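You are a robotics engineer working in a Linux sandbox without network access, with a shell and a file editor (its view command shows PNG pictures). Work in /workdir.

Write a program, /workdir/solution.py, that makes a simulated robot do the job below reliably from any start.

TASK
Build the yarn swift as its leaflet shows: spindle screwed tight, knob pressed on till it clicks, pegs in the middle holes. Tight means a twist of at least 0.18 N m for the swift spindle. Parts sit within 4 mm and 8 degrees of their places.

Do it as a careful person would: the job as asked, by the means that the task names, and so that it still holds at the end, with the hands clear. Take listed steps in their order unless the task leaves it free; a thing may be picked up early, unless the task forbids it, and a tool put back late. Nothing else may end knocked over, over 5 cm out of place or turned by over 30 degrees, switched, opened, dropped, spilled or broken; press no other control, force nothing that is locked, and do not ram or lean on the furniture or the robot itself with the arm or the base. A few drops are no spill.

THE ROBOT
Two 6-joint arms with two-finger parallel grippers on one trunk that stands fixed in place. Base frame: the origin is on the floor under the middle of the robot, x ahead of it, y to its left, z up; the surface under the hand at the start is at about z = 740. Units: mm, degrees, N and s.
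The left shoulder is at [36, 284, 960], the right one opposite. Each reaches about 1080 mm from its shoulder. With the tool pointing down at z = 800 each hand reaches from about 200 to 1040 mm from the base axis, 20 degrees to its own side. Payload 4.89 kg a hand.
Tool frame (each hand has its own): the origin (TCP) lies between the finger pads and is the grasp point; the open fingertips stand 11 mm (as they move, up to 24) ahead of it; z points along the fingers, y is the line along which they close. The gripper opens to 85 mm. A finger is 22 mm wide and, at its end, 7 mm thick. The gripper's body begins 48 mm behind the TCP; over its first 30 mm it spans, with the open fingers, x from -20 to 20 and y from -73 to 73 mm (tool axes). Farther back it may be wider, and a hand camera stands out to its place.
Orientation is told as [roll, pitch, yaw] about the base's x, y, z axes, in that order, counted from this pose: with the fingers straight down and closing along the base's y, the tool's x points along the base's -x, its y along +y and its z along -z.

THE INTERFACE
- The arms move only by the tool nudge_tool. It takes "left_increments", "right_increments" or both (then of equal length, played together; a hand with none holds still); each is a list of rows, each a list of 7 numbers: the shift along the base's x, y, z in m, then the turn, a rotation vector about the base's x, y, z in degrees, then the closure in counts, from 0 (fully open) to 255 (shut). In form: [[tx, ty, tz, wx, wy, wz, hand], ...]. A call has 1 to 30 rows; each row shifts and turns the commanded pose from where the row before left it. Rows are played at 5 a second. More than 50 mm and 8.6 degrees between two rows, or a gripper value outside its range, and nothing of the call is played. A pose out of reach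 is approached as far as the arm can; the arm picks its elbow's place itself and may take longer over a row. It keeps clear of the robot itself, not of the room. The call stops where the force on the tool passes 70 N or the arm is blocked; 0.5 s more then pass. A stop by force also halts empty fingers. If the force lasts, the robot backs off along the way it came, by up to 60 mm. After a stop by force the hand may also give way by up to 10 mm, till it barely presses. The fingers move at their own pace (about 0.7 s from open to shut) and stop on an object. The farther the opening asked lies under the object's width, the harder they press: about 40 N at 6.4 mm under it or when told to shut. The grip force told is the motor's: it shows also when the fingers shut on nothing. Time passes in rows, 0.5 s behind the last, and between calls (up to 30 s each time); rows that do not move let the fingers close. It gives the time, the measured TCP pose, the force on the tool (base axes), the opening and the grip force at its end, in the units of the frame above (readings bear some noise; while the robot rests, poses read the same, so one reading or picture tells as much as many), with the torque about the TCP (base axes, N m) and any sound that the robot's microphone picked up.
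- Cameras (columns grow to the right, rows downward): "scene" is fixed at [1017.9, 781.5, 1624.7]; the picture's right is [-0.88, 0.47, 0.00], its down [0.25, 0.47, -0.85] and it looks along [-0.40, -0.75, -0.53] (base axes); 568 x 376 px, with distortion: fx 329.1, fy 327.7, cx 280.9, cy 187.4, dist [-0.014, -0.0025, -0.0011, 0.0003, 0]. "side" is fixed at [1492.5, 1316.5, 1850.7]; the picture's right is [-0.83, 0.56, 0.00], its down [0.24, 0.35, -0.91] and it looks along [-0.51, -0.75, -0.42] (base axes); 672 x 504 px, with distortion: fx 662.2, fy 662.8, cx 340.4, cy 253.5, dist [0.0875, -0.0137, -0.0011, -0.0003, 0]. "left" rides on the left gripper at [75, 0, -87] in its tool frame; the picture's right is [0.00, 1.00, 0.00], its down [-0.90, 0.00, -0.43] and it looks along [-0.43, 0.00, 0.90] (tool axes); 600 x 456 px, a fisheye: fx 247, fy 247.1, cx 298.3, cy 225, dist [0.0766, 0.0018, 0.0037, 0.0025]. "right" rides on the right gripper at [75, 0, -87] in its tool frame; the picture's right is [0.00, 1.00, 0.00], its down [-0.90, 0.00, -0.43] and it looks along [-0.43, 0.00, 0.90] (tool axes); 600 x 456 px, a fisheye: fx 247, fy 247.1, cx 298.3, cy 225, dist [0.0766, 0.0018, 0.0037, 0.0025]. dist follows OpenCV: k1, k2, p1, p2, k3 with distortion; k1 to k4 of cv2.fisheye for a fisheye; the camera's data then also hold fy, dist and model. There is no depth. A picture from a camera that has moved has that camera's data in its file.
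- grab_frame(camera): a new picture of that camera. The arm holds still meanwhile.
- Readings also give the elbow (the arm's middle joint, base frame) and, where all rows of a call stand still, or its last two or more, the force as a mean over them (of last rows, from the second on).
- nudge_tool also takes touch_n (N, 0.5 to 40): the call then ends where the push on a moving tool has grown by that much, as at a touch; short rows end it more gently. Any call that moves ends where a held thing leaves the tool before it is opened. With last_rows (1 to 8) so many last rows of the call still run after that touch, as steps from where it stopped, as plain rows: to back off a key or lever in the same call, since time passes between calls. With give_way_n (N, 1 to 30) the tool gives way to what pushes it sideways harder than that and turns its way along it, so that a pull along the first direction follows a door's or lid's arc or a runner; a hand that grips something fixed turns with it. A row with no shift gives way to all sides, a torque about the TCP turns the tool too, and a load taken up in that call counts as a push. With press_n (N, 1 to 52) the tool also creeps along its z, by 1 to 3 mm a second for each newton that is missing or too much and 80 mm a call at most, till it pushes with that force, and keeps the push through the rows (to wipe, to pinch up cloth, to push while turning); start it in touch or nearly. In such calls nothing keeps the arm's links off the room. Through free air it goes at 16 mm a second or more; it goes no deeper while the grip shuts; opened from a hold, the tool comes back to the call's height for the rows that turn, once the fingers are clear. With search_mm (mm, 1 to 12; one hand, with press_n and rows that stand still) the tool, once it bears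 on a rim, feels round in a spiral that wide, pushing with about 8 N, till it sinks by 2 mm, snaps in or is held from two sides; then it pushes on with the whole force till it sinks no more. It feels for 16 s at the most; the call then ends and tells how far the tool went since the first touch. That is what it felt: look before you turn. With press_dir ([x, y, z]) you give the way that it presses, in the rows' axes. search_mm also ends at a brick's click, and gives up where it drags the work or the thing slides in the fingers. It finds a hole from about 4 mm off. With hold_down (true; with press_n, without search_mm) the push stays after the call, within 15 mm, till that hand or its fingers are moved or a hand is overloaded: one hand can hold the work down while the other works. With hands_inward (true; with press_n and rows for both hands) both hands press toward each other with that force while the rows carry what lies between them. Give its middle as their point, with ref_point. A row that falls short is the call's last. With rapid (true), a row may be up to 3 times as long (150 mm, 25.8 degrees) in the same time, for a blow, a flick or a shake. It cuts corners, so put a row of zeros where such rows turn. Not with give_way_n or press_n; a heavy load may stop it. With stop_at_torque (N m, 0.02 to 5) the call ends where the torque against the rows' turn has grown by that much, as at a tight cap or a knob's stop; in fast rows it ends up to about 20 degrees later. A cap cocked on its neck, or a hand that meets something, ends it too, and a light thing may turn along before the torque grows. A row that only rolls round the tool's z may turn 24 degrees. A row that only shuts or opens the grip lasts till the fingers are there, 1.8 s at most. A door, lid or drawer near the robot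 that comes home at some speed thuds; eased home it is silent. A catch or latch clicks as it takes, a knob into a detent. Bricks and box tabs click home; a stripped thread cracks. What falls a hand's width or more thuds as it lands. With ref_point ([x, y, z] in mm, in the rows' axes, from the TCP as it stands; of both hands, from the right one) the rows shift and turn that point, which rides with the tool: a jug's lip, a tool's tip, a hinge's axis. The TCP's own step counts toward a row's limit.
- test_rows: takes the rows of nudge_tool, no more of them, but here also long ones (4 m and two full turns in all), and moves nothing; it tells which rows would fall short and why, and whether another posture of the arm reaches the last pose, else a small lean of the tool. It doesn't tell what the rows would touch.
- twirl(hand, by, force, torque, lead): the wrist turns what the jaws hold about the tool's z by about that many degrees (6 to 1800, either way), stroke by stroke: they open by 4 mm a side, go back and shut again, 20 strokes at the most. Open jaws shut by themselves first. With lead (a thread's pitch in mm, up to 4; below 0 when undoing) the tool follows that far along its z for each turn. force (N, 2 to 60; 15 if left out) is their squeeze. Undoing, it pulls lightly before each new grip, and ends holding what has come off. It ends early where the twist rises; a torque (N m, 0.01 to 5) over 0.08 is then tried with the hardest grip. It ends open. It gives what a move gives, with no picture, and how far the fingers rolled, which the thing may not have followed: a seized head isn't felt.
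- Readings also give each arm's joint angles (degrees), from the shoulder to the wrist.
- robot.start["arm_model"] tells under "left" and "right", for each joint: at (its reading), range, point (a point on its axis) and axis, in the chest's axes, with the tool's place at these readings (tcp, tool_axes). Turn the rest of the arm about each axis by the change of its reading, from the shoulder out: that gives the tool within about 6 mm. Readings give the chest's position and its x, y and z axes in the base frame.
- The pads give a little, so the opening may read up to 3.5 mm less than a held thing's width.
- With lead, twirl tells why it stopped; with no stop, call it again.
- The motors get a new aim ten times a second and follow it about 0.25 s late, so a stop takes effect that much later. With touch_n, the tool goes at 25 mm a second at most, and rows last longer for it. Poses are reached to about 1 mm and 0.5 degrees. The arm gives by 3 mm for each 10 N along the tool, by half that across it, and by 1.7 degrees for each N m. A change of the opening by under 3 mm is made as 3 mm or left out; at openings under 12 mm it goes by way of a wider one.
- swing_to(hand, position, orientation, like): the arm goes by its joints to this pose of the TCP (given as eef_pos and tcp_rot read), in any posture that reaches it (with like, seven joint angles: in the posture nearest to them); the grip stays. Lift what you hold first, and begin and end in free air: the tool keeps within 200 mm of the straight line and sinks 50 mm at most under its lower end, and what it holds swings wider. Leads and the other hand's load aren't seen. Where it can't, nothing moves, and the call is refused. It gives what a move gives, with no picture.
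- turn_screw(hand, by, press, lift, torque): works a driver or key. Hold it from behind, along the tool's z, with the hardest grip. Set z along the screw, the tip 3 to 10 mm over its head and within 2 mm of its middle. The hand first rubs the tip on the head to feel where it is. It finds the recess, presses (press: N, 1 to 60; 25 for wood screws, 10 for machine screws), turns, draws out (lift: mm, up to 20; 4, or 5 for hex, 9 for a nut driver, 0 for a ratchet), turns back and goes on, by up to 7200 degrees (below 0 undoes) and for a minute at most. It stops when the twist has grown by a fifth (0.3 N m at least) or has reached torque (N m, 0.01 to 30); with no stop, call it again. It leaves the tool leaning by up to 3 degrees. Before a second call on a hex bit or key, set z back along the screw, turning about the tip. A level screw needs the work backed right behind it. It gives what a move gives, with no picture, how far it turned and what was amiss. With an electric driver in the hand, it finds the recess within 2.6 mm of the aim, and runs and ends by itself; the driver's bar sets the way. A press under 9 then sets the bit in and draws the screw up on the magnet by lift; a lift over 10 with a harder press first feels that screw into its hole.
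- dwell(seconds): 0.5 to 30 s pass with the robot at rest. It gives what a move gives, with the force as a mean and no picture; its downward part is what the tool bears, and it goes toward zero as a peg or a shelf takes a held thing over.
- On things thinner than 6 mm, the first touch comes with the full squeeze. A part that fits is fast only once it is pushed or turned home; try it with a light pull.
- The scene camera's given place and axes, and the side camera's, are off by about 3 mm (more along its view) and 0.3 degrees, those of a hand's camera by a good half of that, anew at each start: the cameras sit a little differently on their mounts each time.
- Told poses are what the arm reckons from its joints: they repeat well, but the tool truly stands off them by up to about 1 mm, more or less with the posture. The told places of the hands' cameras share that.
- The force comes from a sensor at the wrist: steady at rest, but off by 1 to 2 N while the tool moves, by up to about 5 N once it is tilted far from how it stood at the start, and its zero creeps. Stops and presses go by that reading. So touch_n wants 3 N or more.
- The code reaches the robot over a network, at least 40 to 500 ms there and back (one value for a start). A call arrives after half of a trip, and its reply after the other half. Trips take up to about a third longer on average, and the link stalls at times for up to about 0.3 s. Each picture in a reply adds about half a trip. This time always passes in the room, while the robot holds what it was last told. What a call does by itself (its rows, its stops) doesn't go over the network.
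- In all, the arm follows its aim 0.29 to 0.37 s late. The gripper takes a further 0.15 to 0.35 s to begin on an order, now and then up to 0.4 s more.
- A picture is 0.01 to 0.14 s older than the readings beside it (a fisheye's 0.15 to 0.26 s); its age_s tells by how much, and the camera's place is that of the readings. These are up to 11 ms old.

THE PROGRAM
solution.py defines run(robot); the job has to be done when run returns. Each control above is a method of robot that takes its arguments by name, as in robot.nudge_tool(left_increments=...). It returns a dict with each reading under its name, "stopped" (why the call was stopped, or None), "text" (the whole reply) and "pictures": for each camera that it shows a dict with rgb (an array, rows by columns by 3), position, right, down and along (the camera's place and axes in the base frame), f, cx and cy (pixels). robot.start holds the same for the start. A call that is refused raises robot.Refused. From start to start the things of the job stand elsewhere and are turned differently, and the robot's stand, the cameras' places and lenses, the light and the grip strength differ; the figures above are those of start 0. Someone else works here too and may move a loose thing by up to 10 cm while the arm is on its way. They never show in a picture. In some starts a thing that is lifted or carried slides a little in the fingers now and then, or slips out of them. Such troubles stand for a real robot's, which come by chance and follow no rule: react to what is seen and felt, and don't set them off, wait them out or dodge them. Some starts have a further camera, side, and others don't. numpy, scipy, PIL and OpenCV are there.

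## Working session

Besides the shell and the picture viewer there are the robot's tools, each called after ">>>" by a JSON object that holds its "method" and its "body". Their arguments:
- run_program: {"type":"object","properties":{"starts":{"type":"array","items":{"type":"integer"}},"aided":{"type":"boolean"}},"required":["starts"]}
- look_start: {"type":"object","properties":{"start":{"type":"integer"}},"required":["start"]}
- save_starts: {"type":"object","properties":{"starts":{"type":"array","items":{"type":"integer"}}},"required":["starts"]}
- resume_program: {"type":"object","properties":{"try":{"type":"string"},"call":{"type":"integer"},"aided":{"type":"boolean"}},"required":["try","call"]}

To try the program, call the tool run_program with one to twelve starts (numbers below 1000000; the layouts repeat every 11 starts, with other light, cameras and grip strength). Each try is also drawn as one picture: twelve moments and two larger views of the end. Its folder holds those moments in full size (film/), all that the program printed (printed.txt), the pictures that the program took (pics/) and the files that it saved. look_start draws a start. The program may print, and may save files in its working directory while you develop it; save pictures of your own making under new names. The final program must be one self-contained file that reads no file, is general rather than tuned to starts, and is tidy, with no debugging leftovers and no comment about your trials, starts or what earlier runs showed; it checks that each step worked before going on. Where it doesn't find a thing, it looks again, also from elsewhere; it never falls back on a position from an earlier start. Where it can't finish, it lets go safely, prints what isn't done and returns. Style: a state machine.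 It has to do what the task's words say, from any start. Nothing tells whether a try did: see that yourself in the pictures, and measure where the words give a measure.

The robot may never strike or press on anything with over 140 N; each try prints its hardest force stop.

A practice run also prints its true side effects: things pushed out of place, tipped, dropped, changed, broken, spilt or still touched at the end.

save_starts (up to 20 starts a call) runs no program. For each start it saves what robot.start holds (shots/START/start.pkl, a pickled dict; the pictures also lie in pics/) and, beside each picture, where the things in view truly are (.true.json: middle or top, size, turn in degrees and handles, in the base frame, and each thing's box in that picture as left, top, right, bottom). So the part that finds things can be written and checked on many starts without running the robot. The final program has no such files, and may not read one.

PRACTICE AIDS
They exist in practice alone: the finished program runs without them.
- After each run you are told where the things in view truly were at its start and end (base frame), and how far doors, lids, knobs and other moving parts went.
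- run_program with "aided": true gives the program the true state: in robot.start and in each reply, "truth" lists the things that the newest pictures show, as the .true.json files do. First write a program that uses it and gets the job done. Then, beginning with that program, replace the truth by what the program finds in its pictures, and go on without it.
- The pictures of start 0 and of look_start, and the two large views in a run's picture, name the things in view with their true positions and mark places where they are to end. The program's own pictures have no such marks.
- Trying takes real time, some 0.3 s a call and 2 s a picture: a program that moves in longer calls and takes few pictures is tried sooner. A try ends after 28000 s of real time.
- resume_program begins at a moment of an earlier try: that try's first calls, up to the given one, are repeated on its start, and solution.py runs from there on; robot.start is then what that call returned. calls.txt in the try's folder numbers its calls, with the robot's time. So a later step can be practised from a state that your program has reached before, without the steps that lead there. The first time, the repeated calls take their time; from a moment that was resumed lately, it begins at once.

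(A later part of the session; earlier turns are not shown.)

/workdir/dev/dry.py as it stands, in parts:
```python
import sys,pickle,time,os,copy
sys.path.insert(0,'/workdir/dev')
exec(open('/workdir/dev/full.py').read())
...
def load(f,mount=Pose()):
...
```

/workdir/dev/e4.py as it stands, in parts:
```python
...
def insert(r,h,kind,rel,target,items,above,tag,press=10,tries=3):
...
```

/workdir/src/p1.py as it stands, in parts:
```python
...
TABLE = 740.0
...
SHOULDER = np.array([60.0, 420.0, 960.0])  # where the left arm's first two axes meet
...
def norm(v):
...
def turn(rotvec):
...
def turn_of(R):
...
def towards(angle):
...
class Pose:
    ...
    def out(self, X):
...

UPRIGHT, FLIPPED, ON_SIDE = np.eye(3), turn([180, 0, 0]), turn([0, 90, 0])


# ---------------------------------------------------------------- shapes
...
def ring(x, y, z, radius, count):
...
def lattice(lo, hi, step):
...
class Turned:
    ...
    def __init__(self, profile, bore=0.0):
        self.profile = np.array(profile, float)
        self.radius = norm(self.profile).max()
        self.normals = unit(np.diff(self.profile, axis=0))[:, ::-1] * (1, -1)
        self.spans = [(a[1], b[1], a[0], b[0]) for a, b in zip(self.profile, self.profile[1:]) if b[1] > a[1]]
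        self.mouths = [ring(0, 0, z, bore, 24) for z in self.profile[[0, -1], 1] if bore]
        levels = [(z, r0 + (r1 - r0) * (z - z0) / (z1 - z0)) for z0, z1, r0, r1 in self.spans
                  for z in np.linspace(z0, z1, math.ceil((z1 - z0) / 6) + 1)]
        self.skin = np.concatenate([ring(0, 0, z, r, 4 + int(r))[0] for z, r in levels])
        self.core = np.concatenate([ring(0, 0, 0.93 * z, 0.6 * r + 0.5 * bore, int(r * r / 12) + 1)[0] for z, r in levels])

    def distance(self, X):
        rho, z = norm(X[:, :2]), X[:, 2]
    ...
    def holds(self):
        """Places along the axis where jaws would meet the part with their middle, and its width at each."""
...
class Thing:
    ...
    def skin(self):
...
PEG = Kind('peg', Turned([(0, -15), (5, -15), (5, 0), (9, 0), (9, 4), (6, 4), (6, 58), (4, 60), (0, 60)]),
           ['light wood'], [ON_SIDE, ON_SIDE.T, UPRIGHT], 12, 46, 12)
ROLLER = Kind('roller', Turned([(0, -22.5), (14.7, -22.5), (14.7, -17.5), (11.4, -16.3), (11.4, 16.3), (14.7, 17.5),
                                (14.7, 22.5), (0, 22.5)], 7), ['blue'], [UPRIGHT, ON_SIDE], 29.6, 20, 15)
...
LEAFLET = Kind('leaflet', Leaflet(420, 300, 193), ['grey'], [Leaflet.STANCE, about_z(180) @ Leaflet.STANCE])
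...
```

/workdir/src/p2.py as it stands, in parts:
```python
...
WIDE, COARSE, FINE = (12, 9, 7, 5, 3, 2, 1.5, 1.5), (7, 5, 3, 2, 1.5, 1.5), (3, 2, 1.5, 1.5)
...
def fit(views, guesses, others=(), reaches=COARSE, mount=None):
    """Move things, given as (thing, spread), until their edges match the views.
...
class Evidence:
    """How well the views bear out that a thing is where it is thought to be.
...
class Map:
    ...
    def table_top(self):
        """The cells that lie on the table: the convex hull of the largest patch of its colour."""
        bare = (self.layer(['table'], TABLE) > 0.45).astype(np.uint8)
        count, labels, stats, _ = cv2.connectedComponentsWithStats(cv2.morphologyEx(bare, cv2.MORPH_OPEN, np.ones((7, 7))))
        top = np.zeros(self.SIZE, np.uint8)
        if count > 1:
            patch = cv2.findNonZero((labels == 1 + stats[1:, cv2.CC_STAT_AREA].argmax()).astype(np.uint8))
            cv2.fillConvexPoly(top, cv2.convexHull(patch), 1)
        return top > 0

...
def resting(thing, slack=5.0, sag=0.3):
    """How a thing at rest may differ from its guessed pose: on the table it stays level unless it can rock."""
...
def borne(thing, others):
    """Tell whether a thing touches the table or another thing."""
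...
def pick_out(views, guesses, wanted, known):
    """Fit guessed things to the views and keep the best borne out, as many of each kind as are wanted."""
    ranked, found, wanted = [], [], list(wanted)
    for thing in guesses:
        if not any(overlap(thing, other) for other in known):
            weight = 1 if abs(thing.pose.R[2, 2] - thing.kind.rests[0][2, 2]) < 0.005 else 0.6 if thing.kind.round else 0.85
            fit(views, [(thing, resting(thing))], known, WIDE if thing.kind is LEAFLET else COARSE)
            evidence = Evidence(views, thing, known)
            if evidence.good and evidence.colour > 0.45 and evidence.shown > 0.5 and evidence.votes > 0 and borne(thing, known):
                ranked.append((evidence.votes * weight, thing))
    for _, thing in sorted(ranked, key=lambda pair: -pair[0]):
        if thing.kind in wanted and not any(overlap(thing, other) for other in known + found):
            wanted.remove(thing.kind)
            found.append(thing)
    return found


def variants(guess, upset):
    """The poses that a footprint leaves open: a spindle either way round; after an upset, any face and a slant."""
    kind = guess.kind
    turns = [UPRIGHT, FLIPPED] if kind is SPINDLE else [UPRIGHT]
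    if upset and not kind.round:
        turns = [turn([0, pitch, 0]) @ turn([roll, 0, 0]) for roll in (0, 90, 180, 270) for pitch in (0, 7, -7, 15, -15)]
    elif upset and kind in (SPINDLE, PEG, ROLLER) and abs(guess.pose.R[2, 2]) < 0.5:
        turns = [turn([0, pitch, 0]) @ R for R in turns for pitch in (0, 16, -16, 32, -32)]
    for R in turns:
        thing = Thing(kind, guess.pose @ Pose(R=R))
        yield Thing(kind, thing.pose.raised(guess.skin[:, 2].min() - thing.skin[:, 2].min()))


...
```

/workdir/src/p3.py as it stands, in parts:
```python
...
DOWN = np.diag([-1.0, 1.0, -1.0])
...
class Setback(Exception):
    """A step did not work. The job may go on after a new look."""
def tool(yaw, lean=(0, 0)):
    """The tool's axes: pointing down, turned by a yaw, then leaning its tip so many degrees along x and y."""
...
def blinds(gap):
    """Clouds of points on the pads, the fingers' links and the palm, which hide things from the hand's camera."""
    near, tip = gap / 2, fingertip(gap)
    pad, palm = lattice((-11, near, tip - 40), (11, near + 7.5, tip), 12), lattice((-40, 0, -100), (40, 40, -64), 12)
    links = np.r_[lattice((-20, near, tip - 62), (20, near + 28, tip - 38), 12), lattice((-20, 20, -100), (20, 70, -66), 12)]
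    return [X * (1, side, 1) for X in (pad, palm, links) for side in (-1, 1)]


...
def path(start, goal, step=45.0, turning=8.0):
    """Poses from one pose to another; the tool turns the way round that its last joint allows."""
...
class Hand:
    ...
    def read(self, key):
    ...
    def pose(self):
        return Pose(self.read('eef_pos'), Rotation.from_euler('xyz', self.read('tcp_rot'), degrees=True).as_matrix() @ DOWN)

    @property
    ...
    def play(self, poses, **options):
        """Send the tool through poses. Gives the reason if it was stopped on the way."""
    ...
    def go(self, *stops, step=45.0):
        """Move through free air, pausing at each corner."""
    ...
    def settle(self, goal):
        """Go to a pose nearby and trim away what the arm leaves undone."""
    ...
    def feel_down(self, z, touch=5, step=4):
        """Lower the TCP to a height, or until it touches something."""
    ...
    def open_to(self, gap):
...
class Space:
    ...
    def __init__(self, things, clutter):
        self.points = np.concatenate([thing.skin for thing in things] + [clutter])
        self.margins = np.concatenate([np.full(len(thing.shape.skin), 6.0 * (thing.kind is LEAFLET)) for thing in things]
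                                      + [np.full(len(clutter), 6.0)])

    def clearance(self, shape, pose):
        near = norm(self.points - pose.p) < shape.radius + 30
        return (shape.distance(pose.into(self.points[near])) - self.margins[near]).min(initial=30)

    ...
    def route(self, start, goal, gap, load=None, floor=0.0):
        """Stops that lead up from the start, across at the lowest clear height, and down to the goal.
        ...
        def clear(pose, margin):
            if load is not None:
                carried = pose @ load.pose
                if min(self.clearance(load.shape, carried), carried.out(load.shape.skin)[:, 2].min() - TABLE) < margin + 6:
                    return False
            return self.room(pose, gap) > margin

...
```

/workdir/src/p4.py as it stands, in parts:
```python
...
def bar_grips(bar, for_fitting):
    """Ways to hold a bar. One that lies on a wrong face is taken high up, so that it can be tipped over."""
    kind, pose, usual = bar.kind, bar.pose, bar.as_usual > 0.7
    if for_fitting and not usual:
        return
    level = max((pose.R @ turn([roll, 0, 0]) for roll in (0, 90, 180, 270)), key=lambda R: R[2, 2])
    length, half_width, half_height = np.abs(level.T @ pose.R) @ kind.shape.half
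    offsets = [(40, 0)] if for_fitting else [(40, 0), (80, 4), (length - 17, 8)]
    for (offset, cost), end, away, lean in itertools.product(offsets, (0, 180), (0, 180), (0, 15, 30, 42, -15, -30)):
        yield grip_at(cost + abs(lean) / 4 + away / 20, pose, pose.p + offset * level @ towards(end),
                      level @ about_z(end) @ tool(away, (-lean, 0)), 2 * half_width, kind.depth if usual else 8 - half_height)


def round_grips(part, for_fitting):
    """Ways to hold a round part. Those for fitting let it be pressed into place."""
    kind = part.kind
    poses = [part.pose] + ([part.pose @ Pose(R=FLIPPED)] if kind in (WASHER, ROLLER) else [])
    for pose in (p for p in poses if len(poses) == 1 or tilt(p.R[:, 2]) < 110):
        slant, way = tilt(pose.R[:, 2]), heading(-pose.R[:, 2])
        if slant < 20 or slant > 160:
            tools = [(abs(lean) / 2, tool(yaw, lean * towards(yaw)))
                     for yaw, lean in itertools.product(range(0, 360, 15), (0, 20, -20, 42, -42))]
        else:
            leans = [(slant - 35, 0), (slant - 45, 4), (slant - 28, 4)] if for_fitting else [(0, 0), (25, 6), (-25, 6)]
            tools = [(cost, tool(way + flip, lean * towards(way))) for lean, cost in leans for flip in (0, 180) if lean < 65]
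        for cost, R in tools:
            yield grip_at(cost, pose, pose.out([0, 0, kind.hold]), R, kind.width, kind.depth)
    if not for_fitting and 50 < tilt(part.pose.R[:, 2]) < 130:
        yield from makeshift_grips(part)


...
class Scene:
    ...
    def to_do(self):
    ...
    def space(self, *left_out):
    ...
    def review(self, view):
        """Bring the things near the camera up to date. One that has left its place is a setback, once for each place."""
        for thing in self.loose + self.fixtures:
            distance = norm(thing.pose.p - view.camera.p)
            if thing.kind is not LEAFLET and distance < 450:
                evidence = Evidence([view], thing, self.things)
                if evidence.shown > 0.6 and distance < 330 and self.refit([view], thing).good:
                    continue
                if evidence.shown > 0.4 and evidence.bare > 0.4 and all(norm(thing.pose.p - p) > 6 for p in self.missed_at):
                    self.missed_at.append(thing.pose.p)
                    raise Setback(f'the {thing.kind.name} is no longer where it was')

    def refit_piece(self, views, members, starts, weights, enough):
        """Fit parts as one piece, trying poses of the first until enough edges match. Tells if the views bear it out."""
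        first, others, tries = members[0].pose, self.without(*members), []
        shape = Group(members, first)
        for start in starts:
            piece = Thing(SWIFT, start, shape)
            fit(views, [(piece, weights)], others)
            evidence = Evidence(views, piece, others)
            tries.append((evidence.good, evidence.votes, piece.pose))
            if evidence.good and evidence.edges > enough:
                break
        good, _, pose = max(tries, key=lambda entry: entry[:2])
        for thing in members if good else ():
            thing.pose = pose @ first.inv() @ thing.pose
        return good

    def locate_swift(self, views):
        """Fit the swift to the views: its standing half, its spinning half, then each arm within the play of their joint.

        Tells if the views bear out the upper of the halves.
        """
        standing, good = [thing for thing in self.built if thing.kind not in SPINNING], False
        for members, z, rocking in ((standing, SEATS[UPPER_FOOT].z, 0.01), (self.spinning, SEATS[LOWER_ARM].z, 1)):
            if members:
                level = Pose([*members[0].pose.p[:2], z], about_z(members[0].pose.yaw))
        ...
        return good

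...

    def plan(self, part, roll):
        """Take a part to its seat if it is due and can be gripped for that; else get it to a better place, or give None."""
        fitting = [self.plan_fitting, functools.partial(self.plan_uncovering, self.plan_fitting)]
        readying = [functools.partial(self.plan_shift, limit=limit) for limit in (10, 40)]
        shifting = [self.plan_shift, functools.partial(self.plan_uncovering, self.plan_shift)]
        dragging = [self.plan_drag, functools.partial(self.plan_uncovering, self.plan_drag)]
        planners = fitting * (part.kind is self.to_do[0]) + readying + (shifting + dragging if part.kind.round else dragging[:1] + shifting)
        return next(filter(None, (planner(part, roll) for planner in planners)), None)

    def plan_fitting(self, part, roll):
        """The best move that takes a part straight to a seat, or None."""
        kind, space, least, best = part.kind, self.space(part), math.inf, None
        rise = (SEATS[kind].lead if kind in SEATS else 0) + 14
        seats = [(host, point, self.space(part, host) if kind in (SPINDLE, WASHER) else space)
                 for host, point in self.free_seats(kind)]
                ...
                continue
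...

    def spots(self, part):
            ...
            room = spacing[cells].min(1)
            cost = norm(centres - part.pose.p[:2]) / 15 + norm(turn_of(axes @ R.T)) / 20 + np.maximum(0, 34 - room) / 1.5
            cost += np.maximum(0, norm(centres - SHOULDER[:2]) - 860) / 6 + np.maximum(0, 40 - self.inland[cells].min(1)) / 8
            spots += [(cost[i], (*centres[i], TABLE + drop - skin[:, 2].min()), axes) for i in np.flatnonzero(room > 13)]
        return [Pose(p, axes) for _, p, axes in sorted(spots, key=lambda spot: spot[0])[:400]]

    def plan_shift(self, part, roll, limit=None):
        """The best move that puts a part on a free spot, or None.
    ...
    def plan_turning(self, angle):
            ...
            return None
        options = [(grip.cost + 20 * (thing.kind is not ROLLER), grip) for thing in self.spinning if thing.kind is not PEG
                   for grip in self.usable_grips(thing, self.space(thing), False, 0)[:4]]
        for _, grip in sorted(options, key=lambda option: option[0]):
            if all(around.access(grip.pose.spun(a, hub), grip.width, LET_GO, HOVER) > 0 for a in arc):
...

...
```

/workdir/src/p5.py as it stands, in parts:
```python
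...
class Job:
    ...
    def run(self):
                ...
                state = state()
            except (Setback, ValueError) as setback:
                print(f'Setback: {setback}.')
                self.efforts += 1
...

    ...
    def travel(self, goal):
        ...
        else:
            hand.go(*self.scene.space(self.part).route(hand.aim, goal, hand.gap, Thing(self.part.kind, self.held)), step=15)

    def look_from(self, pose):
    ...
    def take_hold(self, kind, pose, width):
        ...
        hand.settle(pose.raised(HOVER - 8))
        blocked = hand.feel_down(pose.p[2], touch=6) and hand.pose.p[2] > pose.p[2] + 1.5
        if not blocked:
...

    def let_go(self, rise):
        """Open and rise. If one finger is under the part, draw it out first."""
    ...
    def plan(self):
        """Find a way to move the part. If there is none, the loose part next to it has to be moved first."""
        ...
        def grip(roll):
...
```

```bash
cd /workdir && cp -r src src_030 && cat > /tmp/e10.py <<'E'
import sys; sys.path.insert(0,'/workdir/dev'); from ed import sub
sub('/workdir/src/p1.py',[
("""        self.core = np.concatenate([ring(0, 0, 0.93 * z, 0.6 * r + 0.5 * bore, int(r * r / 12) + 1)[0] for z, r in levels])
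""","""        self.core = np.concatenate([ring(0, 0, 0.93 * z, 0.6 * r + 0.5 * bore, int(r * r / 12) + 1)[0]
                                    for z, r in levels])
""")])
sub('/workdir/src/p2.py',[
("""        count, labels, stats, _ = cv2.connectedComponentsWithStats(cv2.morphologyEx(bare, cv2.MORPH_OPEN, np.ones((7, 7))))
""","""        bare = cv2.morphologyEx(bare, cv2.MORPH_OPEN, np.ones((7, 7)))
        count, labels, stats, _ = cv2.connectedComponentsWithStats(bare)
"""),
(("            weight = 1 if abs(thing.pose.R[2, 2]","    for _, thing in sorted(ranked"),
"""            usual = abs(thing.pose.R[2, 2] - thing.kind.rests[0][2, 2]) < 0.005
            fit(views, [(thing, resting(thing))], known, WIDE if thing.kind is LEAFLET else COARSE)
            evidence = Evidence(views, thing, known)
            plain = evidence.good and evidence.colour > 0.45 and evidence.shown > 0.5 and evidence.votes > 0
            if plain and borne(thing, known):
                ranked.append((evidence.votes * (1 if usual else 0.6 if thing.kind.round else 0.85), thing))
"""),
("""        turns = [turn([0, pitch, 0]) @ turn([roll, 0, 0]) for roll in (0, 90, 180, 270) for pitch in (0, 7, -7, 15, -15)]
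""","""        turns = [turn([0, pitch, 0]) @ R for R in FACES for pitch in (0, 7, -7, 15, -15)]
""")])
sub('/workdir/src/p1.py',[
("""UPRIGHT, FLIPPED, ON_SIDE = np.eye(3), turn([180, 0, 0]), turn([0, 90, 0])
""","""UPRIGHT, FLIPPED, ON_SIDE = np.eye(3), turn([180, 0, 0]), turn([0, 90, 0])
FACES = [turn([roll, 0, 0]) for roll in (0, 90, 180, 270)]  # a bar along x on each of its long faces
""")])
sub('/workdir/src/p3.py',[
("""    links = np.r_[lattice((-20, near, tip - 62), (20, near + 28, tip - 38), 12), lattice((-20, 20, -100), (20, 70, -66), 12)]
""","""    links = np.r_[lattice((-20, near, tip - 62), (20, near + 28, tip - 38), 12),
                  lattice((-20, 20, -100), (20, 70, -66), 12)]
"""),
("""        return Pose(self.read('eef_pos'), Rotation.from_euler('xyz', self.read('tcp_rot'), degrees=True).as_matrix() @ DOWN)
""","""        attitude = Rotation.from_euler('xyz', self.read('tcp_rot'), degrees=True)
        return Pose(self.read('eef_pos'), attitude.as_matrix() @ DOWN)
"""),
(("        self.margins = np.concatenate(","    def clearance"),
"""        margins = [np.full(len(thing.shape.skin), 6.0 * (thing.kind is LEAFLET)) for thing in things]
        self.margins = np.concatenate(margins + [np.full(len(clutter), 6.0)])

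"""),
("""                if min(self.clearance(load.shape, carried), carried.out(load.shape.skin)[:, 2].min() - TABLE) < margin + 6:
""","""                height = carried.out(load.shape.skin)[:, 2].min() - TABLE
                if min(self.clearance(load.shape, carried), height) < margin + 6:
""")])
sub('/workdir/src/p4.py',[
("""    level = max((pose.R @ turn([roll, 0, 0]) for roll in (0, 90, 180, 270)), key=lambda R: R[2, 2])
""","""    level = max((pose.R @ face for face in FACES), key=lambda R: R[2, 2])
"""),
("""    offsets = [(40, 0)] if for_fitting else [(40, 0), (80, 4), (length - 17, 8)]
""","""    depth = kind.depth if usual else 8 - half_height
    offsets = [(40, 0)] if for_fitting else [(40, 0), (80, 4), (length - 17, 8)]
"""),
("2 * half_width, kind.depth if usual else 8 - half_height)","2 * half_width, depth)"),
("""            tools = [(cost, tool(way + flip, lean * towards(way))) for lean, cost in leans for flip in (0, 180) if lean < 65]
""","""            tools = [(cost, tool(way + flip, lean * towards(way)))
                     for (lean, cost), flip in itertools.product(leans, (0, 180)) if lean < 65]
"""),
('''"""Bring the things near the camera up to date. One that has left its place is a setback, once for each place."""''',
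 '''"""Bring the things near the camera up to date. One that has left its place is a setback, once a place."""'''),
("""                if evidence.shown > 0.4 and evidence.bare > 0.4 and all(norm(thing.pose.p - p) > 6 for p in self.missed_at):
""","""                gone = evidence.shown > 0.4 and evidence.bare > 0.4
                if gone and all(norm(thing.pose.p - p) > 6 for p in self.missed_at):
"""),
('''"""Fit parts as one piece, trying poses of the first until enough edges match. Tells if the views bear it out."""''',
 '''"""Fit parts as one piece, trying poses of the first until enough edges match. Tells if that worked."""'''),
('''"""Fit the swift to the views: its standing half, its spinning half, then each arm within the play of their joint.''',
 '''"""Fit the swift to the views: its standing half, its spinning half, then each arm within the joint's play.'''),
(("    def plan(self, part, roll):","    def plan_fitting"),
'''    def plan(self, part, roll):
        """Take a part to its seat if it is due and can be gripped for that; else get it to a better place, or None."""
        def uncovered(planner):
            return functools.partial(self.plan_uncovering, planner)

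        planners = [self.plan_fitting, uncovered(self.plan_fitting)] if part.kind is self.to_do[0] else []
        planners += [functools.partial(self.plan_shift, limit=limit) for limit in (10, 40)]
        if part.kind.round:
            planners += [self.plan_shift, uncovered(self.plan_shift), self.plan_drag, uncovered(self.plan_drag)]
        else:
            planners += [self.plan_drag, self.plan_shift]
        return next(filter(None, (planner(part, roll) for planner in planners)), None)

'''),
(("            cost = norm(centres - part.pose.p[:2]) / 15","        return [Pose(p, axes) for"),
"""            cost = norm(centres - part.pose.p[:2]) / 15 + norm(turn_of(axes @ R.T)) / 20
            cost += np.maximum(0, 34 - room) / 1.5 + np.maximum(0, 40 - self.inland[cells].min(1)) / 8
            cost += np.maximum(0, norm(centres - SHOULDER[:2]) - 860) / 6
            z = TABLE + drop - skin[:, 2].min()
            spots += [(cost[i], (*centres[i], z), axes) for i in np.flatnonzero(room > 13)]
"""),
("""        options = [(grip.cost + 20 * (thing.kind is not ROLLER), grip) for thing in self.spinning if thing.kind is not PEG
""","""        options = [(grip.cost + 20 * (thing.kind is not ROLLER), grip)
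                   for thing in self.spinning if thing.kind is not PEG
""")])
sub('/workdir/src/p5.py',[
("""            hand.go(*self.scene.space(self.part).route(hand.aim, goal, hand.gap, Thing(self.part.kind, self.held)), step=15)
""","""            load = Thing(self.part.kind, self.held)
            hand.go(*self.scene.space(self.part).route(hand.aim, goal, hand.gap, load), step=15)
"""),
(("        blocked = hand.feel_down(pose.p[2], touch=6)","    def let_go"),
"""        if hand.feel_down(pose.p[2], touch=6) and hand.pose.p[2] > pose.p[2] + 1.5:
            raise Setback(f'the hand met something on its way to the {kind.name}')
        hand.settle(pose)
        hand.open_to(0)
        if not hand.holds(width):
            raise Setback(f'the hand did not get hold of the {kind.name}')

"""),
("""            except (Setback, ValueError) as setback:
""","""            except (Setback, ValueError) as setback:  # a fit or a choice that has nothing to go on gives the latter
""")])
E
python3 /tmp/e10.py && python3 dev/build.py && awk 'length>120 {print FNR": "$0}' solution.py; wc solution.py
cat > /tmp/unused.py <<'E'
import ast,re,collections
src=open('/workdir/solution.py').read(); t=ast.parse(src)
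names=collections.Counter(re.findall(r'\w+',src))
for n in ast.walk(t):
    if isinstance(n,(ast.FunctionDef,ast.ClassDef)) and names[n.name]<2: print('unused def',n.name)
    if isinstance(n,ast.Name) and isinstance(n.ctx,ast.Store) and names[n.id]<2: print('unused name',n.id,n.lineno)
    if isinstance(n,ast.Attribute) and isinstance(n.ctx,ast.Store) and names[n.attr]<2: print('unused attr',n.attr,n.lineno)
    if isinstance(n,ast.FunctionDef):
        st={x.id for x in ast.walk(n) if isinstance(x,ast.Name) and isinstance(x.ctx,ast.Store)}|{a.arg for a in n.args.args}
        ld={x.id for x in ast.walk(n) if isinstance(x,ast.Name) and isinstance(x.ctx,ast.Load)}
        u=st-ld-{'_','self','cls'}
        if u: print('unused local',n.name,u)
E
python3 /tmp/unused.py
(OMP_NUM_THREADS=1 timeout 550 python3 dev/dry.py 0 1 2 3 4 5 > /tmp/d1n.txt 2>&1 &) ; OMP_NUM_THREADS=1 timeout 550 python3 dev/dry.py 6 7 8 10 12 31 > /tmp/d2n.txt 2>&1; sleep 10; cat /tmp/d1n.txt /tmp/d2n.txt | grep -v "shift\|Drag" | cut -c1-200
```

```text
 1933 12277 97484 solution.py
unused def __matmul__
unused local edges {'eye'}
unused local edges {'eye'}
unused local plan_drag {'roll'}
The yarn swift is built.
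start 0 moves 17 time 862 pics 103 cpu 16
The yarn swift is built.
start 1 moves 18 time 892 pics 108 cpu 18
The yarn swift is built.
start 2 moves 17 time 843 pics 100 cpu 20
The yarn swift is built.
start 3 moves 16 time 828 pics 95 cpu 16
The yarn swift is built.
start 4 moves 16 time 821 pics 95 cpu 17
The yarn swift is built.
start 5 moves 16 time 802 pics 95 cpu 16
The yarn swift is built.
start 6 moves 18 time 885 pics 108 cpu 19
The yarn swift is built.
start 7 moves 19 time 980 pics 113 cpu 24
The yarn swift is built.
start 8 moves 17 time 866 pics 103 cpu 17
The yarn swift is built.
start 10 moves 16 time 843 pics 98 cpu 16
The yarn swift is built.
start 12 moves 18 time 882 pics 108 cpu 17
The yarn swift is built.
start 31 moves 17 time 861 pics 103 cpu 17
```

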